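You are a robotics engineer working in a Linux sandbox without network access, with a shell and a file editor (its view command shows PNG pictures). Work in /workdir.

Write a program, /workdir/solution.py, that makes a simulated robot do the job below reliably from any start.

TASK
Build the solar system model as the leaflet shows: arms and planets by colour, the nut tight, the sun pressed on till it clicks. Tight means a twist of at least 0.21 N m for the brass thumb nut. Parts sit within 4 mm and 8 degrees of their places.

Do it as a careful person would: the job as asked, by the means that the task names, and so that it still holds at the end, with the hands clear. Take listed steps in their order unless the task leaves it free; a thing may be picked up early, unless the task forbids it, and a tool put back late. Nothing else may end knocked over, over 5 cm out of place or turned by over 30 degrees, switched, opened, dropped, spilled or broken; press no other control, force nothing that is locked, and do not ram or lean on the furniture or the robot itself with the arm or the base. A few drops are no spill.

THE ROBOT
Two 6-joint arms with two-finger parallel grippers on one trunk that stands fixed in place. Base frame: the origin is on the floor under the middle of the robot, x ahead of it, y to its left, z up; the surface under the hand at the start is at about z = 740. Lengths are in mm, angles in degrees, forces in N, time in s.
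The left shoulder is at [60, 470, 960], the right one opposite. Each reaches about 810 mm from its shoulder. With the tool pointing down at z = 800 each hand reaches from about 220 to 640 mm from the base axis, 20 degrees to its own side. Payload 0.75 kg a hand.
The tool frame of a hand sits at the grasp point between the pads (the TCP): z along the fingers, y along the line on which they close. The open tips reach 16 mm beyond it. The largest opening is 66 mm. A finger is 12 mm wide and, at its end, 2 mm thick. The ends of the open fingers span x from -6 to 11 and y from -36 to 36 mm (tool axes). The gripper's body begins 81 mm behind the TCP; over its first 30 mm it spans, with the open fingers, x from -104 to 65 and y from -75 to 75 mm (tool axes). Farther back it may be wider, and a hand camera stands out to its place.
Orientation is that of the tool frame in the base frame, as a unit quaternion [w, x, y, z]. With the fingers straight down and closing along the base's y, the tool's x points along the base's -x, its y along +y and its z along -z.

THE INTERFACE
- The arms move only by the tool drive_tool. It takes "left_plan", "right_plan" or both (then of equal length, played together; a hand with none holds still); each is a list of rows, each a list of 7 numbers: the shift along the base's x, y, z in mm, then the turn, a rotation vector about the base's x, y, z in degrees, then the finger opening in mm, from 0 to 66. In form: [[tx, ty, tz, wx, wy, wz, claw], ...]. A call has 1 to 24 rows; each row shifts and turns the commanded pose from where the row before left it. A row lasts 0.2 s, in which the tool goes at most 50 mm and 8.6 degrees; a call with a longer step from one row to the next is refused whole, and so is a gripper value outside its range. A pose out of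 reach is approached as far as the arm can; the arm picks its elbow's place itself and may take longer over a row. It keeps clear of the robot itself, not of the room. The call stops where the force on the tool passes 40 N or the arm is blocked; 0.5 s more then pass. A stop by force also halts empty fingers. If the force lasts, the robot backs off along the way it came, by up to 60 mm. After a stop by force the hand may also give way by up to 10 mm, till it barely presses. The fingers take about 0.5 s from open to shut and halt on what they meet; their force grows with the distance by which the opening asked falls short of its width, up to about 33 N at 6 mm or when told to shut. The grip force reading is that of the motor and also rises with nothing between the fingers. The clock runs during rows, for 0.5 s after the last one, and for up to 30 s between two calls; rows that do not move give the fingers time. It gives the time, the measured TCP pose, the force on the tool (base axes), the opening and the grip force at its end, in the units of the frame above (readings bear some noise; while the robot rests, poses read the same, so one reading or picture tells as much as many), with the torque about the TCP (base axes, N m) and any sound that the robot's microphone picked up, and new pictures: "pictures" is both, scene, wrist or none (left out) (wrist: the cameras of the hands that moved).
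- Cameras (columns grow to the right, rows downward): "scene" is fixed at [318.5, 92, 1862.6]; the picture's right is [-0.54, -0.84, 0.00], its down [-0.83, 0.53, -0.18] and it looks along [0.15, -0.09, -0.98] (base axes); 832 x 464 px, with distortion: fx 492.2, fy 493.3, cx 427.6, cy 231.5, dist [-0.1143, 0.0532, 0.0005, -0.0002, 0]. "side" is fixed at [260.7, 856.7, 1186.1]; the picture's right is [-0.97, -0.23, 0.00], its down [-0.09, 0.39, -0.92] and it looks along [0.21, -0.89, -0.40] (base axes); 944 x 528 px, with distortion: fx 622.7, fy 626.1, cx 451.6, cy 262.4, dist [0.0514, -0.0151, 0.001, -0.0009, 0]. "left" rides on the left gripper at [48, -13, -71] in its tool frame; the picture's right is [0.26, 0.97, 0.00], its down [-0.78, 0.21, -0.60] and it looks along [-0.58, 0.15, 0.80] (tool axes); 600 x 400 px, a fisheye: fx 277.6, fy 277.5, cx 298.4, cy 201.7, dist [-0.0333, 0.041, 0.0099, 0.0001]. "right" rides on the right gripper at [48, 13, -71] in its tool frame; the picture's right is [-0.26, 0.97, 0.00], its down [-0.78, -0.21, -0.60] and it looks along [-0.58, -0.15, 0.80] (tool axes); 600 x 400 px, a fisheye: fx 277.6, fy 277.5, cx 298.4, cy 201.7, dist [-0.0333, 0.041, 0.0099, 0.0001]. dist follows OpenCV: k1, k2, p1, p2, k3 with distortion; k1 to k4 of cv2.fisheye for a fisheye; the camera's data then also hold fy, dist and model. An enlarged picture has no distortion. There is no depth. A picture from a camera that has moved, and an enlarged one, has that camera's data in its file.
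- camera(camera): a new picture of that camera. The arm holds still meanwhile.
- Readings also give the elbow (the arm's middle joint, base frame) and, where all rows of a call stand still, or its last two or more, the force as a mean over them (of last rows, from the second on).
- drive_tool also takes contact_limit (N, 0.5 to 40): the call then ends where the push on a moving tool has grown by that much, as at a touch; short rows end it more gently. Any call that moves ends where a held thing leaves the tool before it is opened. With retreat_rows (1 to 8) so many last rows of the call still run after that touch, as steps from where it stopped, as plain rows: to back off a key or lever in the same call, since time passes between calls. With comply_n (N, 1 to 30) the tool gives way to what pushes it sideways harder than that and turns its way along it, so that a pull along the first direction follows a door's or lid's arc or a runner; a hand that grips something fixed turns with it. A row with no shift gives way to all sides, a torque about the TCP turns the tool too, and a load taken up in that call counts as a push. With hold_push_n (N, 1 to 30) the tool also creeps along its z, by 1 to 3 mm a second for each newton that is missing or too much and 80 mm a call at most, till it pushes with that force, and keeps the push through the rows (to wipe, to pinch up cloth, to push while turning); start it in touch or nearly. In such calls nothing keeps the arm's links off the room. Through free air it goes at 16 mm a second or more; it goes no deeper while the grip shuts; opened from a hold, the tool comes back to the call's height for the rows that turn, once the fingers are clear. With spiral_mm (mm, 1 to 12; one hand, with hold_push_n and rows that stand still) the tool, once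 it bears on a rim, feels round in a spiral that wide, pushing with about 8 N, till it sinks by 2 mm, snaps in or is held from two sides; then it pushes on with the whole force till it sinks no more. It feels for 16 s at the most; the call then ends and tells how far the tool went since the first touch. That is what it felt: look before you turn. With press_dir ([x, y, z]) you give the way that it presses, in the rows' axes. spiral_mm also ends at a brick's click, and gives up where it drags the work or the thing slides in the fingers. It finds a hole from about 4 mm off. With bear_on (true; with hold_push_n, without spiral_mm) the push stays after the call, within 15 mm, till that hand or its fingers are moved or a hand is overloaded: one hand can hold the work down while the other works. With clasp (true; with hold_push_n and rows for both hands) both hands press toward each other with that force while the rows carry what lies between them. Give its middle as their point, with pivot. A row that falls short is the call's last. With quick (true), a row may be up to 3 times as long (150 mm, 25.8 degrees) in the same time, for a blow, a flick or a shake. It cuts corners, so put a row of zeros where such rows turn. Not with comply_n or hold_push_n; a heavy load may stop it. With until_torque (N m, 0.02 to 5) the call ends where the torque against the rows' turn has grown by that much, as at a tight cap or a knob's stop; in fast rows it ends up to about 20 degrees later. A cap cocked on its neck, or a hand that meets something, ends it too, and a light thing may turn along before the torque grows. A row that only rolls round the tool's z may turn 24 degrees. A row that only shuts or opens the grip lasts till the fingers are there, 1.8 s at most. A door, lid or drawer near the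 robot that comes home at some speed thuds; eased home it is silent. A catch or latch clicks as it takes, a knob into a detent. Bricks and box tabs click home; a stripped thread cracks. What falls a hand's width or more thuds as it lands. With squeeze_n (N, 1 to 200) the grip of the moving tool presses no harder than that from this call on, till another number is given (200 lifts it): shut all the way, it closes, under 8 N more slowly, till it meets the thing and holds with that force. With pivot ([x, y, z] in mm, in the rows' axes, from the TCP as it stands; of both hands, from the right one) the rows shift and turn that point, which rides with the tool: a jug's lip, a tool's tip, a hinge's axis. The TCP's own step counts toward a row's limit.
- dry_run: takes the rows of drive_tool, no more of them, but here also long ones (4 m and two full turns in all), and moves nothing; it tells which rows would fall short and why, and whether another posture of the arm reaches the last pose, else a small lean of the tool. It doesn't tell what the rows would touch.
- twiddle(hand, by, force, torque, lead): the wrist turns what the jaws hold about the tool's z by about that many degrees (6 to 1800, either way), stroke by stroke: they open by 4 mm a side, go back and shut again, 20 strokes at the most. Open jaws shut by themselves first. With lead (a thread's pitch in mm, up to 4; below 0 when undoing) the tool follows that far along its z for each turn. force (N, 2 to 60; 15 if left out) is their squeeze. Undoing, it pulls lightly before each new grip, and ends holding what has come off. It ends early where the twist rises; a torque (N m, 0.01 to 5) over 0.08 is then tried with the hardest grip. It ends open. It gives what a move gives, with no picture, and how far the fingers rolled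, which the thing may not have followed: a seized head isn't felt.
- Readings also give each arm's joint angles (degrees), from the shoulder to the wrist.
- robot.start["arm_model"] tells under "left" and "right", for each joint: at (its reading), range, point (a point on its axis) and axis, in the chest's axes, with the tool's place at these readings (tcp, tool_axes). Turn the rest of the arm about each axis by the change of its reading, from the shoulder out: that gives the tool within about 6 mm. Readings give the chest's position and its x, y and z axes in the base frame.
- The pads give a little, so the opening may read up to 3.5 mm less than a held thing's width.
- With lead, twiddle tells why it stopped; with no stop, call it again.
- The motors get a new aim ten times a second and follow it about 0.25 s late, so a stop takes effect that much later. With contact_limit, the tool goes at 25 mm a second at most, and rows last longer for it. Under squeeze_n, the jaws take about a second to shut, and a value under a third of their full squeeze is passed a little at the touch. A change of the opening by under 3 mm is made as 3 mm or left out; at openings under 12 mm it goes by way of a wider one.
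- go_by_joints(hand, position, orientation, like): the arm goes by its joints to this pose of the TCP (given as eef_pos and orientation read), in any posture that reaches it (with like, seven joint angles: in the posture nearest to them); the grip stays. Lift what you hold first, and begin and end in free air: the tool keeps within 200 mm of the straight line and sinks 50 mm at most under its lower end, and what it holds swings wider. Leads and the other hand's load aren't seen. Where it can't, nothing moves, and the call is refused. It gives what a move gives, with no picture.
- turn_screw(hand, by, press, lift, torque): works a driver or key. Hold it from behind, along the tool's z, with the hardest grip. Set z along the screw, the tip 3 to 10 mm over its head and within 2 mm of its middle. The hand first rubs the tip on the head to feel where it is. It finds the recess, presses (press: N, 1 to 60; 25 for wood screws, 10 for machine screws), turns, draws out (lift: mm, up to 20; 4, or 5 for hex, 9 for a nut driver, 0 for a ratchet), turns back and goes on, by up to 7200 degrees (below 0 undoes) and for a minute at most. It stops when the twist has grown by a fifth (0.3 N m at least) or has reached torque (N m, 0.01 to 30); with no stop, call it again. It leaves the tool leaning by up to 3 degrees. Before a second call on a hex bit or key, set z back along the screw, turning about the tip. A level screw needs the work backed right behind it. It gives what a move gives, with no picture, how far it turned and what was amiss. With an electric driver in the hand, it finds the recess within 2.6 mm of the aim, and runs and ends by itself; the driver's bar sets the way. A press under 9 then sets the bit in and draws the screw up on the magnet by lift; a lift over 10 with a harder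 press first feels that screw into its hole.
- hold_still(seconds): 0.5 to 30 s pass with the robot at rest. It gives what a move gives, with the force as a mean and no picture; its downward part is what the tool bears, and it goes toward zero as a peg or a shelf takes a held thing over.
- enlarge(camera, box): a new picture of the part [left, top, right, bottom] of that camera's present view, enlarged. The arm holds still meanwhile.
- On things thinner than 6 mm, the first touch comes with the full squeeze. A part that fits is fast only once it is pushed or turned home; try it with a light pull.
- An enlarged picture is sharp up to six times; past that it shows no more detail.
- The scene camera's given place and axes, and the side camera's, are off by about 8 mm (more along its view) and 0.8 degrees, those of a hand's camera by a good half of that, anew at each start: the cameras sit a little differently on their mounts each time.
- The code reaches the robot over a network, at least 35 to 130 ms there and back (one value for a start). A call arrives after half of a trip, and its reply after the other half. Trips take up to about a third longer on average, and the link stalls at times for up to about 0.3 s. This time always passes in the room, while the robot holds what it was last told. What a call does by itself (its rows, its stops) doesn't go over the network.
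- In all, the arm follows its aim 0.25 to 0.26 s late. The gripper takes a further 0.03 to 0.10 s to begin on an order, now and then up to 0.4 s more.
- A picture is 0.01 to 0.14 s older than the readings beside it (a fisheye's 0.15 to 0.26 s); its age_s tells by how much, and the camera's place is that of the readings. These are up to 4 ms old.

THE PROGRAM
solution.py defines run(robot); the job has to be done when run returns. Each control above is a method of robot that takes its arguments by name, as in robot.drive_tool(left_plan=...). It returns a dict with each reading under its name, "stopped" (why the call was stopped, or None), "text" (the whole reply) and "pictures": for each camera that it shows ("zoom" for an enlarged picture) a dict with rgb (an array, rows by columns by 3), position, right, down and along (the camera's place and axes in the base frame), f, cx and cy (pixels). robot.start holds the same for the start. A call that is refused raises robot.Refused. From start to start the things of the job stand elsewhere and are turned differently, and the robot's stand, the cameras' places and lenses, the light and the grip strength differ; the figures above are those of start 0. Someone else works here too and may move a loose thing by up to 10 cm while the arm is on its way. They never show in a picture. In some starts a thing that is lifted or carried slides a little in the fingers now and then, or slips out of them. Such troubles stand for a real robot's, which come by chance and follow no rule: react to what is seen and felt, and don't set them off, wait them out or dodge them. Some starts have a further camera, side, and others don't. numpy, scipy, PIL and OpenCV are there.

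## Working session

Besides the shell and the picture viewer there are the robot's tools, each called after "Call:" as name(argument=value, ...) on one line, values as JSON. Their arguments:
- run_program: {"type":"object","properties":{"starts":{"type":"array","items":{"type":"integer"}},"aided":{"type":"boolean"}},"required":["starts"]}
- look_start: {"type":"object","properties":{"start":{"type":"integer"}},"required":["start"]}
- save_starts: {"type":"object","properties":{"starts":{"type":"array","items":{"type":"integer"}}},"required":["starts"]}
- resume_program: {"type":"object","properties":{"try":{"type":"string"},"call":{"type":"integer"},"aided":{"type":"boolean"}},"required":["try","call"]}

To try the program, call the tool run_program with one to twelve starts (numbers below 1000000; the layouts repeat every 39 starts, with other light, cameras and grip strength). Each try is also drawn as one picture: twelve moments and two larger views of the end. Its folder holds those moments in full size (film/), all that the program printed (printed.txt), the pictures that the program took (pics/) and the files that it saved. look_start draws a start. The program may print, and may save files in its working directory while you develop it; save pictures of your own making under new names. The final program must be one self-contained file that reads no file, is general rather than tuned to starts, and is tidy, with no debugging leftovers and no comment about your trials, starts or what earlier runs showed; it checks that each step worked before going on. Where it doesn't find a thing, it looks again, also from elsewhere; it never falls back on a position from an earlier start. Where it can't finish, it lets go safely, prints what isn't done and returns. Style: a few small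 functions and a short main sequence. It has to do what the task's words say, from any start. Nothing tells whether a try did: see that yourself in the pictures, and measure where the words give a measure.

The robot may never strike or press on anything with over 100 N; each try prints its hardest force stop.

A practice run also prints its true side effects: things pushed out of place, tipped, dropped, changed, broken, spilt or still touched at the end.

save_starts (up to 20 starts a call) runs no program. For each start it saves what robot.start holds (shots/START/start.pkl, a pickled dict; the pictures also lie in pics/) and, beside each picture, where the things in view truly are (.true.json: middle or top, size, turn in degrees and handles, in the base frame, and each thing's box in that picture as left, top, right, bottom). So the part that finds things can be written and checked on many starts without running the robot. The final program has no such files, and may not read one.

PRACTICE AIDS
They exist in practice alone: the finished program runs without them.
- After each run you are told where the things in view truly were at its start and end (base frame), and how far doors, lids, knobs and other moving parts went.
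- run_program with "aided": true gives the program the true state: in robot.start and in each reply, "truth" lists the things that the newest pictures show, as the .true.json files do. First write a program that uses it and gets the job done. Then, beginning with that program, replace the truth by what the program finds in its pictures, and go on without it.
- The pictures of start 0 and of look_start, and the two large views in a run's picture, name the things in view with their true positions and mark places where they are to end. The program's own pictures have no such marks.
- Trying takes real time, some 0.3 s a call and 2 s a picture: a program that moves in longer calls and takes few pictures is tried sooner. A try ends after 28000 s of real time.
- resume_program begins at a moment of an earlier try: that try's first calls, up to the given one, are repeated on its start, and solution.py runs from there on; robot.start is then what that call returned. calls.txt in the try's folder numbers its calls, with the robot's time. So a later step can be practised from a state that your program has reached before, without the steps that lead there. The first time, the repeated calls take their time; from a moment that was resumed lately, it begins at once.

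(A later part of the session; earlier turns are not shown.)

```bash
cd /workdir && ls && wc -l src/*.py && cat src/a_math.py src/e_parts.py
```

```text
__pycache__
dev.py
dev0.py
dev1.py
dev2.py
devlib.py
lg
mk
mont.py
pics
py
runs
shots
show.py
solution.py
src
start0
t1.py
t10.py
t11.py
t12.py
t13.py
t14.py
t15.py
t16.py
t17.py
t18.py
t19.py
t2.py
t20.py
t3.py
t4.py
t5.py
t6.py
t7.py
t8.py
t9.py
tmp
truth.py
x1.py
x2.py
x3.py
  134 src/a_math.py
   58 src/b_colour.py
  223 src/b_vision.py
   81 src/c_fit.py
  135 src/d_find.py
  109 src/e_parts.py
  222 src/f_hand.py
   36 src/g_bench.py
  194 src/h_plan.py
  114 src/i_look.py
  112 src/j_skills.py
 1418 total
import copy
from collections import namedtuple

import cv2
import numpy as np
from scipy.linalg import block_diag
from scipy.ndimage import gaussian_filter
from scipy.spatial import ConvexHull
from scipy.spatial.distance import cdist
from scipy.spatial.transform import Rotation

# ---------------------------------------------------------------- geometry
X, Y, Z = np.eye(3)


def unit(v):
    v = np.asarray(v, float)
    return v / np.maximum(np.linalg.norm(v, axis=-1, keepdims=True), 1e-9)


def norm(v):
    return float(np.linalg.norm(v))


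def rot(v):
    """Rotation matrix of a rotation vector in degrees."""
    return cv2.Rodrigues(np.radians(np.asarray(v, float)))[0]


def rotvec(R):
    return Rotation.from_matrix(R[:3, :3]).as_rotvec(degrees=True)


def pose(p=(0, 0, 0), R=np.eye(3)):
    T = np.eye(4)
    T[:3, :3], T[:3, 3] = R, p
    return T


def poses(p, R):
    """Many poses at once."""
    T = np.tile(np.eye(4), (len(R), 1, 1))
    T[:, :3, :3], T[:, :3, 3] = R, p
    return T


def turn(v):
    return pose(R=rot(v))


def inv(T):
    return pose(-T[:3, :3].T @ T[:3, 3], T[:3, :3].T)


def at(T, points):
    return np.asarray(points, float) @ T[:3, :3].T + T[:3, 3]


def axes(z, x):
    """Right-handed frame with this z axis and its x axis as near to x as can be."""
    z = unit(z)
    y = unit(np.cross(z, x))
    return np.stack(np.broadcast_arrays(np.cross(y, z), y, z), -1)


def heading(degrees):
    return np.array([np.cos(np.radians(degrees)), np.sin(np.radians(degrees)), 0.])


def bearing(v):
    return float(np.degrees(np.arctan2(v[1], v[0])))


def angle(a, b):
    return np.degrees(np.arccos(np.clip((unit(a) * unit(b)).sum(-1), -1, 1)))


def wrap(degrees):
    return (degrees + 180.) % 360. - 180.


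def nudge(T, d):
    """T shifted by d[:3] and turned about its own origin by d[3:], both in the outer frame's axes."""
    return pose(T[:3, 3] + d[:3], rot(d[3:6]) @ T[:3, :3])


def gap_between(A, B):
    """The nudge that takes pose A to pose B."""
    return np.r_[B[:3, 3] - A[:3, 3], rotvec(B[:3, :3] @ A[:3, :3].T)]


# ---------------------------------------------------------------- kinematics
SIDE = {'left': -1, 'right': 1}
UPPER, FORE, HAND, ELBOW_SET = 305.9, 300., 199.6, 11.31
Q_LOW = np.array([-120, -95, 22, -165, 10, -171.])
Q_HIGH = np.array([120, 68, 150, 165, 122, 171.])


def shoulder(hand):
    return np.array([60., -470. * SIDE[hand], 960.])


def links(hand, q, flaws=[np.eye(4)] * 6):
    """The frames of the six joints and of the tool; flaws shift and turn each joint out of its place."""
    s, T, frames = SIDE[hand], pose(shoulder(hand)), []
    turns = (s * q[0] * Z, (q[1] + ELBOW_SET) * Y, (q[2] - ELBOW_SET) * Y, s * q[3] * Z, q[4] * Y, s * q[5] * Z)
    for flaw, turned, length in zip(flaws, turns, (0, UPPER, FORE, 0, 0, HAND)):
        frames.append(T @ flaw @ turn(turned))
        T = frames[-1] @ pose(length * Z)
    return frames + [T]


def forward(hand, q):
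    return links(hand, q)[-1]


def inverse(hand, T):
    """Joint angles for tool poses, with the elbow up and the wrist not flipped; the arm is stretched for those out of reach."""
    s = SIDE[hand]
    x, y, z = np.moveaxis(T[..., :3, 3] - HAND * T[..., :3, 2] - shoulder(hand), -1, 0)
    c = np.clip((x * x + y * y + z * z - UPPER ** 2 - FORE ** 2) / (2 * UPPER * FORE), -1, 1)
    swing, bend = np.arctan2(y, x), np.arccos(c)
    lift = np.arctan2(np.hypot(x, y), z) - np.arctan2(FORE * np.sin(bend), UPPER + FORE * c)
    back = Rotation.from_euler('zy', -np.stack([swing, lift + bend], -1).reshape(-1, 2)).as_matrix()
    M = back.reshape(T[..., :3, :3].shape) @ T[..., :3, :3]
    q = [s * swing, lift, bend, s * np.arctan2(M[..., 1, 2], M[..., 0, 2]), np.arccos(np.clip(M[..., 2, 2], -1, 1)),
         s * np.arctan2(M[..., 2, 1], -M[..., 2, 0])]
    return np.degrees(np.stack(q, -1)) + [0, -ELBOW_SET, ELBOW_SET, 0, 0, 0]


def strain(q):
    """How awkward postures are: the nearer a joint is to its limit the more, and infinitely so beyond it."""
    room = np.minimum(q - Q_LOW, Q_HIGH - q)
    return np.where(room.min(-1) > 0, 2 * np.exp(-np.abs(room) / 9).sum(-1), np.inf)


# ---------------------------------------------------------------- the parts
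TABLE = 740.
HUB_TOP, POST_TOP, SOCKET_RING, BAR, PEG, PIN, STEM, BOSS, NUT = 40., 108., 31., 10., 16., 14., 15.4, 22., 10.
PLANETS = {  # colour of the arm and of the ball, length of the arm, radius of the ball; in their order round the base
    'mercury': ('grey', 'stone', 53, 9), 'venus': ('white', 'white', 66, 12), 'earth': ('blue', 'blue', 79, 12.5),
    'mars': ('red', 'rust', 92, 10.5), 'jupiter': ('orange', 'amber', 107, 23), 'saturn': ('yellow', 'gold', 123, 19),
    'uranus': ('teal', 'teal', 139, 16), 'neptune': ('purple', 'purple', 155, 15.5)}

# Where a part can be gripped: between two of its points, so wide, closing along the axes marked, with the fingers leaning
# so freely from its upright, and with that point so far along the fingers (from the deepest hold to the slightest).
Handle = namedtuple('Handle', 'start end width closing lean depths cost')


class Part:
    """A part's shape, the ways in which it may rest and be gripped, its seat in the model and where it is now."""

    def __init__(self, name, kind, solids, handles=(), rests=((0, 0, 0),), on=None, seat=np.eye(4)):
        self.name, self.kind, self.solids, self.colour = name, kind, solids, solids[0].colour
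        self.handles, self.rests, self.on, self.seat = handles, np.array([rot(r) for r in rests]), on, seat
        self.carrier, self.local, self.grasp, self.grasps = None, None, None, None
        painted = [s for s in solids if s.colour != 'unknown']
        cores = [cloud([s], -2.5, -min(.8, s.half[2] / 2), 50 if s is solids[0] else 12) for s in painted]
        for hole in solids[1:] * (kind in ('ring', 'nut')):
            cores[0] = cores[0][np.hypot(*cores[0][:, :2].T) > hole.half[0] + 1]
        self.core = np.vstack(cores)
        self.core_paints = np.repeat([PAINT[s.colour] for s in painted], [len(c) for c in cores])
        self.halo, self.skin = cloud(solids, 3, 6, 60), cloud(solids, -.5, 0, 240)
        self.middle, half = solids[0].T[:3, 3], solids[0].half
        self.size = np.linalg.norm(self.skin - self.middle, axis=1).max()
        self.area = 3.5 * half[0] * half[1]
        self.marks = self.middle + np.diag([half[0] * (kind in ('arm', 'base')), 0, 30])
        self.spins = spins(kind)
        self.wobble = np.minimum(250 / np.array([max(half[1:]), max(half[::2]), max(half[:2])]), 15)

    @property
    def T(self):
        return self.carrier.T @ self.local if self.carrier else self.local

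    @property
    def centre(self):
        return at(self.T, self.middle)

    @property
    def goal(self):
        return self.on.T @ self.seat

    def put(self, T, carrier=None):
        """Notes the part's pose, and the hand or the part that it moves with."""
        self.carrier, self.local = carrier, inv(carrier.T) @ T if carrier else T


def spins(kind):
    """Turns about a part's middle that leave its main solid as it is."""
    if kind == 'arm':
        return np.array([turn(flip * Z) @ turn(roll * X) for flip in (0, 180) for roll in range(0, 360, 15)])
    if kind in ('ball', 'sun'):
        return np.array([turn(tilt * heading(way)) for tilt in range(0, 180, 12)
                         for way in np.arange(0, 360, 12 / np.sin(np.radians(tilt + .1)))])
    return np.array([turn(way * Z) for way in (range(0, 360, 5) if kind == 'base' else [0])])


def make_base():
    solids = [rod(79.2, 0, 18, 'navy'), rod(46, 18, HUB_TOP, 'wood'), rod(3.8, HUB_TOP, POST_TOP - 1.5, 'unknown')]
    for i, (colour, *_) in enumerate(PLANETS.values()):
        solids += placed([box([-5.28, -5.28, HUB_TOP], [5.28, 5.28, HUB_TOP + .05], 'hole', pose(SOCKET_RING * X)),
                          rod(10.07, 18, 18.05, colour, 61.45)], turn(45 * i * Z))
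    return Part('base', 'base', solids, [Handle(50 * Z, 62 * Z, 8, X + Y, .4, (6, 10), 0)])


def make_arm(name, colour, length, base, index):
    solids = [box([-5.8, -5.85, 0], [length - 6.2, 5.85, 9.8], colour), box([-5, -5, -15], [5, 5, 0], colour),
              rod(2.75, 9.8, 23.5, 'brass', length - 12)]
    near, far = np.array([2, 0, BAR / 2]), np.array([length - 14, 0, BAR / 2])
    handles = [Handle(near, near + 22 * X, 12, Y, .4, (10.5, 14), 0), Handle(near, far, 12, Y, .6, (10.5, 14), .2),
               Handle(near, far, BAR, Z, 1, (10.5, 14), .2), Handle(-9 * Z, -11 * Z, 10, X, 9, (10.5, 14), 1)]
    return Part(name + ' arm', 'arm', solids, handles, [(0, 0, 0), (0, 5, 0), (90, 0, 0), (-90, 0, 0)],
                base, turn(45 * index * Z) @ pose([SOCKET_RING, 0, HUB_TOP]))


def make_ball(name, kind, colour, radius, stem, on, foot, more=()):
    reach = radius + STEM
    lying = np.degrees(np.arccos(radius / np.hypot(reach, stem)) + np.arctan2(stem, reach))
    solids = [ball(radius - .4, 0, colour), rod(stem, -reach, -.8 * radius, colour), *more]
    handles = [Handle(0 * Z, 0 * Z, 2 * radius, X + Y + .1 * Z, .6, (5, 9), 0)] * 3
    handles += [Handle((4 - reach) * Z, (8 - reach) * Z, 2 * stem, X + Y, 9, (9, 13), .5)]
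    return Part(name, kind, solids, handles, [(0, 0, 0), (0, 0, 0), (lying, 0, 0), (lying, 0, 0), (115, 0, 0), (160, 0, 0)],
                on, pose(foot + reach * Z))


def make_parts():
    base = make_base()
    parts = [base]
    for i, (name, (colour, paint, length, radius)) in enumerate(PLANETS.items()):
        arm = make_arm(name, colour, length, base, i)
        ledge = [rod(21.5, -5, -2, paint)] * (name == 'saturn')
        parts += [arm, make_ball(name, 'ball', paint, radius, 6.25, arm, [length - 12, 0, BAR], ledge)]
    clamp = HUB_TOP + BAR
    parts += [make_ball('sun', 'sun', 'sun', 28, 8, base, (clamp + BOSS + NUT) * Z),
              Part('clamp disc', 'disc', [rod(39.5, 0, 3.5, 'navy'), rod(11, 3.5, BOSS, 'navy'), rod(4.3, BOSS, BOSS + .05, 'unknown')],
                   [Handle(13 * Z, 15 * Z, 22, X + Y, .3, (8, 11), 0)], on=base, seat=pose(clamp * Z)),
              Part('nut', 'nut', [rod(14.7, 0, NUT, 'brass'), rod(4.1, NUT, NUT + .05, 'unknown')],
                   [Handle(5 * Z, 5 * Z, 29.4, X + Y, 0, (12.5, 13), 0)], on=base, seat=pose((clamp + BOSS) * Z)),
              Part('ring', 'ring', [rod(29, 0, 5, 'brown'), rod(19.5, 5, 5.05, 'unknown')],
                   [Handle(2.5 * Z, 2.5 * Z, 58, X + Y, .15, (12, 14), 0)], seat=pose(-2 * Z))]
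    parts = {part.name: part for part in parts}
    parts['ring'].on = parts['saturn']
    return parts
```

```bash
cd /workdir && cat src/f_hand.py src/g_bench.py dev.py
```

```text
# ---------------------------------------------------------------- the hands
OPEN = 66.
STILL = np.zeros(6)
MOUNT = {hand: pose([48, 12.8 * s, -70.9], axes([-.58, -.155 * s, .8], [-.259 * s, .966, 0])) for hand, s in SIDE.items()}
FLAW_SPREAD = np.array([[20, 20, 3, .4, .4, 4], [1.5, 1.5, 1.5, .3, 3, .3], [1.5, 1.5, 1.5, .3, 3, .3], [1.5, 1.5, 1.5, .3, .3, 4],
                        [.7, .7, .7, .2, 4, .2], [.5, .5, .3, .2, .2, 4], [8, 8, 8, .6, .6, .6]]).ravel()
BAND = np.array([.23, .8, .36, .17, .38, .18])  # degrees by which friction lets each joint trail its aim
TREMOR = np.array([.05, .15, .2, .12, .22, .15])  # degrees by which each joint misses when it moves
STIFFNESS = np.array([43, 265, 227, 10.4, 37, 10.4])  # N m per radian
SUBSETS = np.array([[i >> j & 1 for j in range(6)] for i in range(1, 64)], bool)
FINGER = np.array([(-73, -25, 19, 5, 28), (-48, -33, 27, 4, 28), (16, -2.5, 8, 0, 2)])  # z, x from and to, y from and to


def finger_points(levels, across):
    """Points round the outline of one shut finger at each level along it."""
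    ends = [[np.interp(z, FINGER[:, 0], column) for column in FINGER.T] for z in levels]
    return np.array([(x, y, z) for z, x0, x1, y0, y1 in ends for x in np.linspace(x0, x1, across) for y in (y0, y1)])


def body_solids(side):
    """The gripper's rail, its housing, the camera, the bracket opposite and the wrist."""
    return [box([-22, -75, -98], [24, 75, -73], 'black'), box([-42, -22, -135], [30, 22, -87], 'black'),
            box([24, 13 * side - 11, -94], [63, 13 * side + 11, -72], 'black'), box([-104, -23, -138], [-42, 23, -96], 'black'),
            box([-40, -40, -225], [40, 40, -135], 'black')]


def lattice(solid):
    """Points about 14 mm apart on the faces of a box."""
    grid = np.stack(np.meshgrid(*[np.linspace(-1, 1, int(h / 7) + 2) for h in solid.half]), -1).reshape(-1, 3)
    return at(solid.T, grid[np.abs(grid).max(1) == 1] * solid.half)


class Trouble(Exception):
    """A step did not work as it should."""


class Hand:
    """One arm with its gripper and camera. Poses are true ones: the readings corrected by the flaws found in calibration."""

    def __init__(self, bench, name):
        self.bench, self.name, self.side = bench, name, SIDE[name]
        self.opening, self.held, self.cast, self.sightings = OPEN, None, np.zeros(2), []
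        self.body, self.slack = body_solids(self.side), np.zeros(6)
        self.fingers = [Hull(finger_points(FINGER[:, 0], 2) * [1, s, 1], 'black') for s in (-1, 1)]
        finger, body = finger_points(24 - np.geomspace(8, 97, 14), 5), np.vstack([lattice(s) for s in self.body])
        self.points = np.vstack([finger, finger * [1, -1, 1], body])
        self.travel = np.repeat([.5 * Y, -.5 * Y, 0 * Y], [len(finger), len(finger), len(body)], 0)
        self.radii = np.r_[np.tile(.04 * (16 - finger[:, 2]), 2), np.full(len(body), 5.), np.full(12, 45.)]
        self.set_flaws(np.zeros(42))

    def set_flaws(self, flaws):
        self.flaws = flaws
        *self.joint_flaws, camera = (pose(f[:3], rot(f[3:])) for f in flaws.reshape(7, 6))
        self.mount = MOUNT[self.name] @ camera
        self.zeros = flaws[[5, 10, 16, 23, 28, 35]] * [self.side, 1, 1, self.side, 1, self.side]

    @property
    def other(self):
        return next(hand for hand in self.bench.hands if hand is not self)

    def reads(self, what):
        return self.bench.readings[self.name + '_' + what]

    def joints(self):
        return np.delete(self.reads('joint angles'), 2)

    def told(self):
        return pose(self.reads('eef_pos'), Rotation.from_quat(np.roll(self.reads('orientation'), -1)).as_matrix())

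    def true_at(self, q):
        return links(self.name, q, self.joint_flaws)[-1]

    def error_at(self, q):
        return self.true_at(q) @ inv(forward(self.name, q))

    @property
    def T(self):
        return self.error_at(self.joints()) @ self.told()

    def solve(self, T):
        """The joint readings at which the tool is at these poses."""
        return inverse(self.name, pose(-self.flaws[:3]) @ T) - self.zeros

    def bones(self, T, q):
        """The shoulder, the elbow and the wrist."""
        swing, lift = self.side * (q[0] + self.zeros[0]), np.radians(q[1] + self.zeros[1] + ELBOW_SET)
        top = shoulder(self.name) + self.flaws[:3]
        return top, top + UPPER * (np.sin(lift) * heading(swing) + np.cos(lift) * Z), at(T, -HAND * Z)

    def skin(self, T, q, opening):
        """Points and radii of balls that cover the gripper and the arm."""
        top, elbow, wrist = self.bones(T, q)
        arm = [np.linspace(top, elbow, 7)[2:], np.linspace(elbow, wrist, 8)[1:]]
        return np.vstack([at(T, self.points + opening * self.travel), *arm]), self.radii

    def gripper(self, T, opening):
        fingers = [finger.moved(T @ pose(s * opening / 2 * Y)) for finger, s in zip(self.fingers, (-1, 1))]
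        return fingers + placed(self.body, T)

    def solids(self, T=None, opening=None):
        """The gripper and the arm as solids, at a tool pose or where they are now."""
        T, opening = (self.T, self.reads('finger_gap')) if T is None else (T, opening)
        bones = self.bones(T, self.solve(T))
        return self.gripper(T, opening) + [box([-38, -38, -20], [38, 38, norm(b - a)], 'black', pose(a, axes(b - a, Z + .01 * X)))
                                           for a, b in zip(bones, bones[1:])]

    def drive(self, steps, **options):
        rows = [[*map(float, step), float(self.opening)] for step in steps]
        for i in range(0, len(rows), 24):
            reply = self.bench.call('drive_tool', **{self.name + '_plan': rows[i:i + 24]}, **options)
            if reply['stopped']:
                self.slack = np.zeros(6)
                break
        return reply

    def set_opening(self, opening, **options):
        self.opening = float(np.clip(opening, 0, OPEN))
        self.drive([STILL] * 3, **options)

    def swing(self, stations, mm=40., rest=0, **options):
        """Moves the aim through these joint readings one after the other, by at most so many mm a row.
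        Each joint's friction band is taken up first, so that all joints set off together."""
        start = q = self.joints()
        way, slack = [q], self.slack
        for goal in stations:
            fine = [forward(self.name, x) for x in np.linspace(q, goal, 7)]
            moves = np.array([gap_between(a, b) for a, b in zip(fine, fine[1:])])
            n = int(6 * max(np.linalg.norm(moves[:, :3], axis=1).max() / mm, np.linalg.norm(moves[:, 3:], axis=1).max() / 7.3)) + 1
            way, q = way + list(np.linspace(q, goal, n + 1)[1:]), goal
        trails = BAND * np.sign(np.diff(way, axis=0).round(4))
        aims = [start, start + trails[0] - slack, *(way[1:] + trails - slack)]
        aims = aims[:2] + [x for a, b in zip(aims[1:], aims[2:]) for x in np.linspace(a, b, 2 + self.too_far(a, b))[1:]]
        tools = [forward(self.name, aim) for aim in aims]
        reply = self.drive([gap_between(a, b) for a, b in zip(tools, tools[1:])] + [STILL] * rest, **options)
        if not reply['stopped']:
            self.slack = np.clip(trails[-1] + (q - self.joints()) * (np.abs(q - start).max() < 6), -BAND, BAND)
        return reply

    def too_far(self, a, b):
        step = gap_between(forward(self.name, a), forward(self.name, b))
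        return norm(step[:3]) > 49 or norm(step[3:]) > 8.5

    def jacobian(self, point):
        """How a point that rides with the tool shifts, and how the tool turns, for a degree of each joint."""
        frames = np.array(links(self.name, self.joints(), self.joint_flaws)[:6])
        spins = np.einsum('nij,nj->ni', frames[:, :3, :3], [self.side * Z, Y, Y, self.side * Z, Y, self.side * Z])
        return np.vstack([np.radians(np.cross(spins, point - frames[:, :3, 3])).T, spins.T])

    def miss(self, T, point=12 * Z):
        """How far a point of the tool is from where it is with the tool at T, and how far the tool is turned from there."""
        return gap_between(self.T @ pose(point), T @ pose(point))

    def along(self, way, **options):
        """Moves the tool through true poses."""
        stations = self.solve(np.array([self.T, *way]))
        if not np.isfinite(strain((stations[-1] + stations[0]) / 2 + (stations[-1] - stations[0]) / 2.2)):
            raise Trouble(f'a place is out of the {self.name} hand\'s reach')
        return self.swing(stations[1:] - stations[0] + self.joints(), **options)

    def line_to(self, T, within=2., tries=3, point=12 * Z, weights=(1, 1, 1, .7, .7, .7), **options):
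        """Goes straight to T, then corrects what is left with those joints whose move gains more than their tremor loses.
        Returns the weighted miss."""
        for _ in range(tries):
            miss = self.miss(T, point)
            if norm(miss * weights) < within:
                break
            if norm(miss[:3]) > 8 or norm(miss[3:]) > 4:
                step, n = gap_between(self.T, T), int(norm(miss) / 25) + 1
                self.along([nudge(self.T, step * (i + 1) / n) for i in range(n)], **options)
            else:
                J = np.array(weights)[:, None] * self.jacobian(at(self.T, point))
                moves = [subset * np.linalg.lstsq(J * subset, miss * weights, rcond=None)[0] for subset in SUBSETS]
                best = min(moves, key=lambda move: norm(J @ move - miss * weights) ** 2 + norm(J * TREMOR * (move != 0)) ** 2)
                self.swing([self.joints() + best], **options)
        return norm(self.miss(T, point) * weights)

    def lean(self, force, point=12 * Z, **options):
        """Adds to the aim what makes the soft joints press with this force at a point of the tool."""
        torques = np.degrees(self.jacobian(at(self.T, point))[:3]).T @ force / 1000
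        return self.swing([self.joints() + np.degrees(torques / STIFFNESS)], **options)

    def picture(self, target, radius):
        """An enlarged view of what lies within a radius of a point."""
        p = at(inv(self.T @ self.mount), target)
        middle = np.clip(np.array([298, 201]) + 277 * np.radians(angle(p, Z)) * unit(p[:2]), 0, [599, 399])
        half = max(277 * np.arctan(radius / norm(p)), 34)
        frame = np.clip([middle - half, middle + half], 0, [599, 399]).astype(int)
        view = View(self.bench.call('enlarge', camera=self.name, box=frame.ravel().tolist())['pictures']['zoom'], self.cast)
        view.joints = self.joints()
        view.T, view.hiders = self.camera_at(view), self.solids()[:2] + self.other.solids()
        return view

    def camera_at(self, view):
        return self.error_at(view.joints) @ view.told @ inv(MOUNT[self.name]) @ self.mount

    def find_flaws(self):
        """Finds the flaws of the joints and of the camera's mount that explain all sightings of the base."""
        def misfit(flaws):
            self.set_flaws(flaws)
            return np.concatenate([weight @ gap_between(T, self.camera_at(view) @ seen)
                                   for view, seen, T, weight in self.sightings] + [flaws / FLAW_SPREAD])
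        flaws = self.flaws
        for i in range(4):
            r = misfit(flaws)
            if i < 2:
                J = np.array([(misfit(flaws + d) - r) / .01 for d in .01 * np.eye(42)]).T
            w = 1 / (1 + (r / 3) ** 2 * (i > 0))
            flaws = flaws - np.linalg.solve((J.T * w) @ J, (J.T * w) @ r)
        return np.linalg.norm(misfit(flaws)[:-42].reshape(-1, 6), axis=1)


def facing(yaw, lean=0., way=0.):
    """Tool axes with the fingers down and the camera toward the bearing yaw; the hand leans toward the bearing way."""
    return rot(lean * heading(way + 90)) @ axes(-Z, heading(yaw))


def random_axes(n, lean):
    """Random tool axes with the fingers within so many degrees of straight down."""
    tilts = Rotation.from_rotvec(lean * RANDOM.random((n, 1)) ** .6 * unit(RANDOM.normal(size=(n, 3)) * [1, 1, 0]), degrees=True)
    return tilts.as_matrix() @ axes(-Z, RANDOM.normal(size=(n, 3)))


# ---------------------------------------------------------------- the robot at its table
CLUTTER = TABLE + 75  # whatever lies loose on the table or the boards stays below this level


class Bench:
    """The robot with its two hands, and all that is known of the parts on the table."""

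    def __init__(self, robot):
        self.robot, self.readings = robot, robot.start
        self.hands = [Hand(self, name) for name in SIDE]
        self.parts = make_parts()
        self.base, self.edge = self.parts['base'], None

    def call(self, control, **arguments):
        reply = getattr(self.robot, control)(**arguments)
        if 'left_eef_pos' in reply:
            self.readings = reply
        return reply

    def solids(self, *but):
        return [s for part in self.parts.values() if part not in but and part.local is not None for s in placed(part.solids, part.T)]

    def walls(self):
        """The robot's own stand, and the back of the table, where the leaflet leans."""
        return [box([-300, -700, 0], [155, 700, 840], 'black'),
                box([0, -700, -50], [300, 700, 280], 'unknown', pose([self.edge + 430, 0, TABLE], rot(30 * Y)))]

    def room(self, hand):
        """All that a hand has to keep clear of on its way."""
        clutter = box([self.edge, -700, 0], [1000, 700, CLUTTER], 'unknown')
        return Room(self.solids(hand.held) + self.walls() + hand.other.solids() + [clutter])

    def on_table(self, places):
        return (places[:, 0] > self.edge - 30) & (places[:, 0] < self.edge + 450) & (np.abs(places[:, 1]) < 640)


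# ---------------------------------------------------------------- dev
import sys, pickle, time, os, traceback
np.set_printoptions(precision=1,suppress=True,linewidth=200)
LOG=None; BENCH=None; T0=time.time(); NV=[0]
def fmt(x):
    if isinstance(x,(float,np.floating)): return '%.2f'%x
    return str(x)
def note(*a):
    global LOG
    LOG=LOG or open('log.txt','w',buffering=1)
    LOG.write('[%d c%d t%.0f] '%(time.time()-T0,getattr(BENCH,'calls',0),BENCH.readings['time'] if BENCH else 0)+' '.join(map(fmt,a))+'\n')
_call=Bench.call
def call(self,control,**k):
    self.calls=getattr(self,'calls',0)+1
    r=_call(self,control,**k); t=r.get('text','')
    odd=[l for l in t.split('\n') if l and not l.startswith(('time','left','right','chest'))]
    if control not in('enlarge','camera') and (r.get('stopped') or odd): note('REPLY',control,r.get('stopped'),' | '.join(odd)[:330])
    return r
Bench.call=call
_picture=Hand.picture
def picture(self,*a):
    v=_picture(self,*a); v.n=NV[0]; NV[0]+=1
    d=dict(v.__dict__); d['rgb']=np.clip(v.rgb+.5,0,255).astype(np.uint8); d.pop('cells'); d['hiders']=[s.__dict__ for s in v.hiders]
    d['parts']={n:p.T for n,p in BENCH.parts.items() if p.local is not None}; d['hand']=self.name; d['tools']={h.name:h.T for h in BENCH.hands}
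    d['rgb']=cv2.imencode('.jpg',d['rgb'][...,::-1],[1,95])[1]
    pickle.dump(d,open(f'v{v.n:03d}.pkl','wb')); note('pic',v.n,self.name); return v
Hand.picture=picture
def save(b,tag):
    name=lambda c:None if c is None else c.name
    pickle.dump(dict(edge=b.edge,hands={h.name:(h.flaws,h.cast,h.opening,name(h.held)) for h in b.hands},
        parts={n:(name(p.carrier),p.local,tuple(p.grasp) if getattr(p,'grasp',None) else None) for n,p in b.parts.items()}),open(f'state_{tag}.pkl','wb')); note('STATE',tag)
def restore(b,f):
    d=pickle.load(open(f,'rb')); b.edge=d['edge']; al={**b.parts,**{h.name:h for h in b.hands},None:None}
    for h in b.hands: fl,h.cast,h.opening,held=d['hands'][h.name]; h.set_flaws(fl); h.held=al[held]
    for n,(c,l,g) in d['parts'].items(): p=b.parts[n]; p.carrier,p.local,p.grasp=al[c],l,Grasp(*g) if g else None
def run(robot):
    global BENCH
    BENCH=Bench(robot)
    try: experiment(BENCH)
    except Exception: note(traceback.format_exc()); print(traceback.format_exc()[-400:])
```

```bash
cd /workdir && cat src/h_plan.py src/i_look.py
```

```text
# ---------------------------------------------------------------- planning ways
MARGIN = 22.


def clearance(hand, room, T, q, far=MARGIN):
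    """How far the hand, with what it holds, keeps from the room's solids at a tool pose."""
    points, radii = hand.skin(T, q, hand.held.grasp.width if hand.held else hand.opening)
    if hand.held:
        points, radii = np.vstack([points, at(T @ hand.held.local, hand.held.skin)]), np.r_[radii, np.ones(len(hand.held.skin))]
    return room.clearance(points, radii, far)


def way_is_free(hand, room, stations, ends):
    """Whether a way through joint readings keeps the margin, which may shrink toward the clearances at its two ends."""
    way = [stations[0]]
    for a, b in zip(stations, stations[1:]):
        way += list(np.linspace(a, b, int(np.abs(b - a) @ [10, 10, 8, 3, 3, 2] / 35) + 2)[1:])
    for i in RANDOM.permutation(len(way)):
        needed = min(MARGIN, *(end - 2 + np.abs(way[i] - way[k]) @ [1.5, 1.5, 1, .3, .3, .2] for end, k in zip(ends, (0, -1))))
        if clearance(hand, room, hand.true_at(way[i]), way[i]) < needed:
            return False
    return True


def find_way(hand, goal):
    """The shortest of many ways that rise, cross over and come down to the goal's joint readings, if any is free."""
    room, start, lift = hand.bench.room(hand), hand.joints(), np.array([0, -1., 0, 0, 0, 0])
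    ends = [clearance(hand, room, hand.true_at(q), q) for q in (start, goal)]
    ways = [[start, start + a * lift, goal + b * lift, goal] for a in (0, 3, 7, 12, 20) for b in (0, 3, 7, 12, 20)]
    for way in ways * 4:
        via = (way[1] + way[2]) / 2 + RANDOM.normal(0, 1, 6) * [14, 10, 20, 15, 15, 30] + [0, -12, 12, 0, 0, 0]
        ways += [[*way[:2], via, *way[2:]]] * bool(np.isfinite(strain(via)))
    ways.sort(key=lambda way: np.linalg.norm(np.diff(way, axis=0) * [1, 1, 1, .4, .4, .3], axis=1).sum())
    return next((way[1:] for way in ways if way_is_free(hand, room, way, ends)), None)


def travel(hand, T, rest=0):
    """Takes the hand to about the pose T by a free way; the other hand is parked where it bars all ways."""
    way = find_way(hand, hand.solve(T))
    if way is None and not hand.other.held:
        hand.other.swing(find_way(hand.other, hand.other.solve(parking(hand.other))) or [])
        way = find_way(hand, hand.solve(T))
    if way is None or hand.swing(way, rest=rest)['stopped']:
        raise Trouble(f'the {hand.name} hand has no free way')


def parking(hand):
    return pose([230, -480 * hand.side, 1060], facing(180 - 20 * hand.side))


def vantage(hand, points, hiders, wish, span=(170, 280), margin=MARGIN, n=2500):
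    """A tool pose from which the hand's camera sees the points. wish gives the cost of lines of sight and postures."""
    target, room = points.mean(0), hand.bench.room(hand)
    R, distance = random_axes(n, 75), RANDOM.uniform(*span, (n, 1))
    off_axis = RANDOM.uniform(np.clip(np.linalg.norm(points - target, axis=1).max() / distance, .28, .7), .8)
    sights = np.einsum('nij,nj->ni', R, np.cos(off_axis) * Z - np.sin(off_axis) * unit(hand.mount[:3, 3] * [1, 1, 0]))
    eyes = target - distance * sights
    tools = poses(eyes - R @ hand.mount[:3, 3], R)
    q = hand.solve(tools)
    costs = strain(q) + wish(sights, q) + distance[:, 0] / 150 + np.abs(q - hand.joints()).max(1) / 250
    best, least = None, np.inf
    for i in np.argsort(costs)[:500]:
        if costs[i] < least and clearance(hand, room, tools[i], q[i], margin) >= margin:
            depth = cast(hiders + hand.gripper(tools[i], hand.opening)[:2], eyes[i], unit(points - eyes[i]))[1]
            cost = costs[i] + 4 * np.mean(depth < np.linalg.norm(points - eyes[i], axis=1))
            best, least = (tools[i], cost) if cost < least else (best, least)
    if best is None:
        raise Trouble(f'the {hand.name} hand finds no place to look from')
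    return best


# ---------------------------------------------------------------- planning grasps
Grasp = namedtuple('Grasp', 'G point width cost')  # the tool's pose in the part's frame, and the point between the pads
Hold = namedtuple('Hold', 'cost hand grasp T opening')  # a grasp that works with the part at pose T


def grasps(hand, part, n=700):
    """Random grasps at the part's handles in which the fingers touch it nowhere else."""
    if part.grasps is None:
        part.grasps, own = [], Room(part.solids)
        for i in range(n):
            handle = part.handles[i % len(part.handles)]
            point, depth = handle.start + RANDOM.random() * (handle.end - handle.start), RANDOM.uniform(*handle.depths)
            y = unit(RANDOM.normal(size=3) * handle.closing)
            R = axes(np.cross(y, np.cross(RANDOM.normal(0, handle.lean, 3) - Z, y)), y) @ rot(-90 * Z)
            G = pose(point - R @ [.17 * depth + .3, 0, depth], R)
            if own.clearance(at(G, hand.points + (handle.width + 3) * hand.travel), hand.radii[:len(hand.points)], 3) > .9:
                part.grasps.append(Grasp(G, point, handle.width, handle.cost + (depth - handle.depths[0]) / 6))
    return part.grasps


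def holds(hand, choices, places, extra, room, plays, floor):
    """For each grasp, the hold at the best of the part's places at which the hand gets to it and away again.
    extra is the cost of each place, plays are the gaps beside the part to try, floor gives the fingers' lowest level."""
    tools = places[None] @ np.array([grasp.G for grasp in choices])[:, None]
    q = hand.solve(tools)
    costs = strain(q) + strain(hand.solve(pose(80 * Z) @ tools)) + strain(hand.solve(tools @ pose(-90 * Z)))
    costs = costs / 3 + extra + (angle(tools[..., :3, 2], -Z) / 45) ** 2
    found = []
    for grasp, cost, tool, joints in zip(choices, costs, tools, q):
        best = Hold(np.inf, hand, grasp, None, None)
        for k, play in [(k, play) for k in np.argsort(cost + RANDOM.random(len(cost)) / 4)[:3] for play in plays]:
            opening, tight = min(grasp.width + 2 * play, OPEN), .12 * (plays[0] - play)
            if cost[k] + tight < best.cost - .2:
                points, radii = hand.skin(tool[k], joints[k], opening)
                spare = (points[:, 2] - 2 * np.minimum(radii, 10)).min() - floor(grasp)
                gap = min(room.clearance(points - back * tool[k][:3, 2], radii, 8) for back in (0, 15, 40)) if spare > .3 else 0
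                total = cost[k] + tight + 3 / max(gap, .1) + .5 / (max(spare, 0) + .5) + grasp.cost
                best = Hold(total, hand, grasp, places[k], opening) if gap > .8 and total < best.cost else best
        found.append(best)
    return found


def pick_holds(hand, part):
    """The holds by which a hand can take a part from where it rests. An arm may be gripped a little askew."""
    skin, bench = at(part.T, part.skin), hand.bench
    skews = np.array([0, -12, 12, -24, 24] if part.kind == 'arm' else [0])
    places = np.array([part.T @ pose(part.middle) @ turn(skew * X) @ pose(-part.middle) for skew in skews])

    def floor(grasp):
        return skin[np.linalg.norm((skin - at(part.T, grasp.point))[:, :2], axis=1) < 8 + grasp.width / 2, 2].min() - .5

    return holds(hand, grasps(hand, part), places, np.abs(skews) / 8, Room(bench.solids(part) + bench.walls()), (9, 5), floor)


def seat_holds(hand, part, choices):
    """The holds by which a hand can bring a part to its seat and let go of it there."""
    places = np.array([part.goal @ turn(way * Z) for way in ([0] if part.kind == 'arm' else range(0, 360, 15))])
    room = Room(hand.bench.solids(part) + hand.bench.walls())
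    found = holds(hand, choices, places, 0., room, (5, 3), lambda grasp: TABLE + 12)
    return [hold._replace(cost=hold.cost + (norm(hold.grasp.point[:2]) / 22) ** 2) for hold in found]


def hands_apart(a, b):
    """How far two grippers at the same part keep from each other, also while either comes or goes."""
    gaps = []
    for mover, holder in ((a, b), (b, a)):
        room, hand = Room(holder.hand.gripper(holder.grasp.G, holder.grasp.width)), mover.hand
        points = hand.points + min(mover.grasp.width + 12, OPEN) * hand.travel
        for back in (0, 25):
            gaps.append(room.clearance(at(mover.grasp.G, points - back * Z), hand.radii[:len(points)], 10))
            if gaps[-1] < 3:
                return gaps[-1]
    return min(gaps)


def meeting(give, take, n=6000):
    """A pose of the part in the air at which both hands can hold it, or None."""
    bench, R = give.hand.bench, random_axes(n, 70)
    tools = poses(RANDOM.uniform([bench.edge + 70, -150, 880], [bench.edge + 260, 150, 960], (n, 3)), R)
    places, costs = tools @ inv(give.grasp.G), (tools[:, 2, 3] - 880) / 100
    for hold in (give, take):
        for back in (0, 60):
            costs = costs + strain(hold.hand.solve(places @ hold.grasp.G @ pose(-back * Z))) / 2
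        costs = costs + (angle((places @ hold.grasp.G)[:, :3, 2], -Z) / 60) ** 4
    fixed = bench.solids(*(hand.held for hand in bench.hands)) + bench.walls()
    for i in np.argsort(costs)[:40]:
        if costs[i] < 5 and all(clear_of(hold, places[i], Room(fixed), MARGIN + 3) for hold in (give, take)) and \
                clear_of(take, places[i], Room(give.hand.solids(tools[i], give.grasp.width)[-3:]), 15):
            return places[i]


def clear_of(hold, T, room, margin):
    tool = T @ hold.grasp.G
    return room.clearance(*hold.hand.skin(tool, hold.hand.solve(tool), hold.opening), margin) >= margin


def best_pair(gives, takes, limit):
    """The cheapest two holds, below a cost, by which one hand can pass the part to the other."""
    gives, takes = ([hold for hold in found if hold.cost < limit] for found in (gives, takes))
    pairs = sorted(((a.cost + b.cost, a, b) for a in gives for b in takes), key=lambda pair: pair[0])
    best = (limit, None, None)
    for cost, a, b in [pairs[int(i)] for i in np.unique(np.geomspace(1, len(pairs) + .5, 4000).astype(int)) - 1] if pairs else []:
        if cost < best[0] - .8:
            gap = hands_apart(a, b)
            if gap >= 3 and cost + 8 / gap < best[0] - .1 and meeting(a, b) is not None:
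                best = (cost + 8 / gap, a, b)
    return best


def plan(bench, part):
    """The hold by which to pick a part up, and the hold by which to seat it: the same grasp, or one of the other hand."""
    picks = {hand: pick_holds(hand, part) for hand in bench.hands}
    seats = {hand: seat_holds(hand, part, grasps(hand, part)) for hand in bench.hands}
    best = min(((a.cost + b.cost - a.grasp.cost, a, b) for hand in bench.hands for a, b in zip(picks[hand], seats[hand])),
               key=lambda way: way[0])
    for hand in bench.hands:
        cost, a, b = best_pair(picks[hand], seats[hand.other], min(best[0] - 2, 30))
        best = (cost + 2, a, b) if a else best
    if best[0] == np.inf:
        raise Trouble(f'no hand can bring the {part.name} to its place')
    return best[1:]


# ---------------------------------------------------------------- looking
def table_edge(view):
    """How far ahead the table begins: where the picture changes most from the floor's colour to a brighter one."""
    x, y = np.meshgrid(np.arange(170., 400), np.arange(-450., 450, 15))
    pixels = view.pixels(np.stack([x, y, 0 * x + TABLE], -1))
    blue = np.log(sample(view.rgb, pixels)[..., 2] + 6)
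    rise = (blue[:, 8:] - blue[:, :-8]) * BELIEF[PAINT['floor'], view.cell(pixels[:, :-8])] * view.inside(pixels[:, 8:])
    return x[0, 4:-4][rise.mean(0).argmax()]


def overview(bench):
    """Parks both hands and takes enlarged views of the table from above."""
    for hand in bench.hands:
        if norm(hand.miss(parking(hand))) > 40:
            travel(hand, parking(hand))
    whole = View(bench.call('camera', camera='scene')['pictures']['scene'])
    bench.edge, tiles = table_edge(whole), []
    for y in (310, -10, -330):
        middle = whole.pixels([bench.edge + 210, y, TABLE])
        frame = np.clip([middle - 140, middle + 140], 0, whole.size - 1).astype(int)
        tiles.append(View(bench.call('enlarge', camera='scene', box=frame.ravel().tolist())['pictures']['zoom'], whole.cast))
    return tiles


def find_from_above(bench, tiles, part):
    """Notes where the part shows best in the overview; returns the score."""
    model = [s for other in bench.parts.values() if other.carrier or other is bench.base and other is not part
             for s in placed(other.solids, other.T)]
    T, score = max((find([tile], part, bench.on_table, model) for tile in tiles), key=lambda found: found[1])
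    part.put(T)
    return score


def upright(T):
    return pose([*T[:2, 3], TABLE], rot(bearing(T[:3, 0]) * Z))


def find_base(view, base, hiders=()):
    """The base's pose from one view of all of it, and the share of its outline that is seen."""
    navy = np.argwhere(BELIEF[PAINT['navy']][view.cells[::3, ::3]] > .5)[:, ::-1] * 3
    places = view.on_level(navy, TABLE + 18)
    if len(places) < 50:
        return None, 0.
    middles = RANDOM.choice(places, 1500) + 62 * unit(RANDOM.normal(size=(1500, 3)) * [1, 1, 0])
    middle = middles[(np.abs(cdist(middles, RANDOM.choice(places, 1500)) - 63) < 16).sum(1).argmax()]
    guesses = upright(pose(middle)) @ base.spins
    T = fit([view], base.solids[:2], guesses[0], spread([8, 8, .1], .1), hiders, reaches([view], guesses[0], 10))[0]
    guesses = upright(T) @ base.spins
    T = guesses[glance([view], base, guesses).argmax()]
    T, _, share, _ = fit([view], base.solids, T, spread([3, 3, .1], [.1, .1, 4]), hiders, reaches([view], T, 4))
    return upright(T), share


def sight_base(view, base, reach):
    """The base's pose as a view shows it, its covariance and the share of its outline seen."""
    hiders = []
    T = slide(view, base.solids, base.T, hiders, reach)[0] if reach > 4 else base.T
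    return fit([view], base.solids, T, spread(10, 4), hiders, (14, 10, 7, 4, 3))[:3]


def calibrate(hand):
    """Looks at the base in many postures, and finds the arm's flaws from where it shows."""
    base = hand.bench.base
    for _ in range(24):
        known = np.array([sighting[0].joints for sighting in hand.sightings] or [hand.joints() + 90])
        rough = len(hand.sightings) < 2

        def wish(sights, q):
            return 2 * (angle(sights, -Z) > 58) - cdist(q * [4, 3, 2, 1, 1, .6], known * [4, 3, 2, 1, 1, .6]).min(1) / 25

        travel(hand, vantage(hand, at(base.T, base.core), [], wish, (190, 380), 90 if rough else 45), rest=3)
        view = hand.picture(at(base.T, 30 * Z), 135 if rough else 100)
        T, covariance, share = sight_base(view, base, 60 if rough else 20)
        note('calibrate', hand.name, share, gap_between(base.T, T))
        if share > .45:
            hand.cast = view.cast
            hand.sightings.append((view, inv(view.T) @ T, base.T, np.linalg.inv(np.linalg.cholesky(covariance + spread(.2, .08)))))
            misfits = hand.find_flaws()
            if len(misfits) >= 12:
                note('misfits', misfits)
                return
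    raise Trouble(f'the {hand.name} camera does not make out the base')


def look(hand, part, earlier=(), T=None, span=(170, 280)):
    """A view of a part from a side that differs from those of the earlier views."""
    bench, T = hand.bench, part.T if T is None else T
    points = at(T, part.core)
    lines = [unit(points.mean(0) - view.T[:3, 3]) for view in earlier]

    def wish(sights, q):
        along = np.abs(sights @ T[:3, 0]) if part.kind == 'arm' else 0
        return ((angle(sights, -Z) - 42) / 22) ** 2 + along + sum(2.5 * np.exp(-(angle(sights, line) / 40) ** 2) for line in lines)

    travel(hand, vantage(hand, points, bench.solids(part) + hand.other.solids(), wish, span), rest=3)
    return hand.picture(at(T, part.middle), part.size + 22)


def locate(bench, part):
    """Makes out a loose part's pose with the camera of the nearer hand. Returns the views that show it."""
    hand, views = min(bench.hands, key=lambda hand: norm(shoulder(hand.name) - part.centre)), []
    hiders, centre = bench.solids(part), part.centre
    for count in range(1, 5):
        views.append(look(hand, part, views))
        if count > 1:
            T, score = find(views[-3:], part, lambda places: np.linalg.norm(places - centre, axis=1) < part.size + 45, hiders)
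            note('locate', part.name, count, score, None if T is None else gap_between(part.T, T))
            if score > .2:
                part.put(T)
            if score > .42 - .04 * count:
                return views[-3:]
    raise Trouble(f'the {part.name} is not where it was')
```

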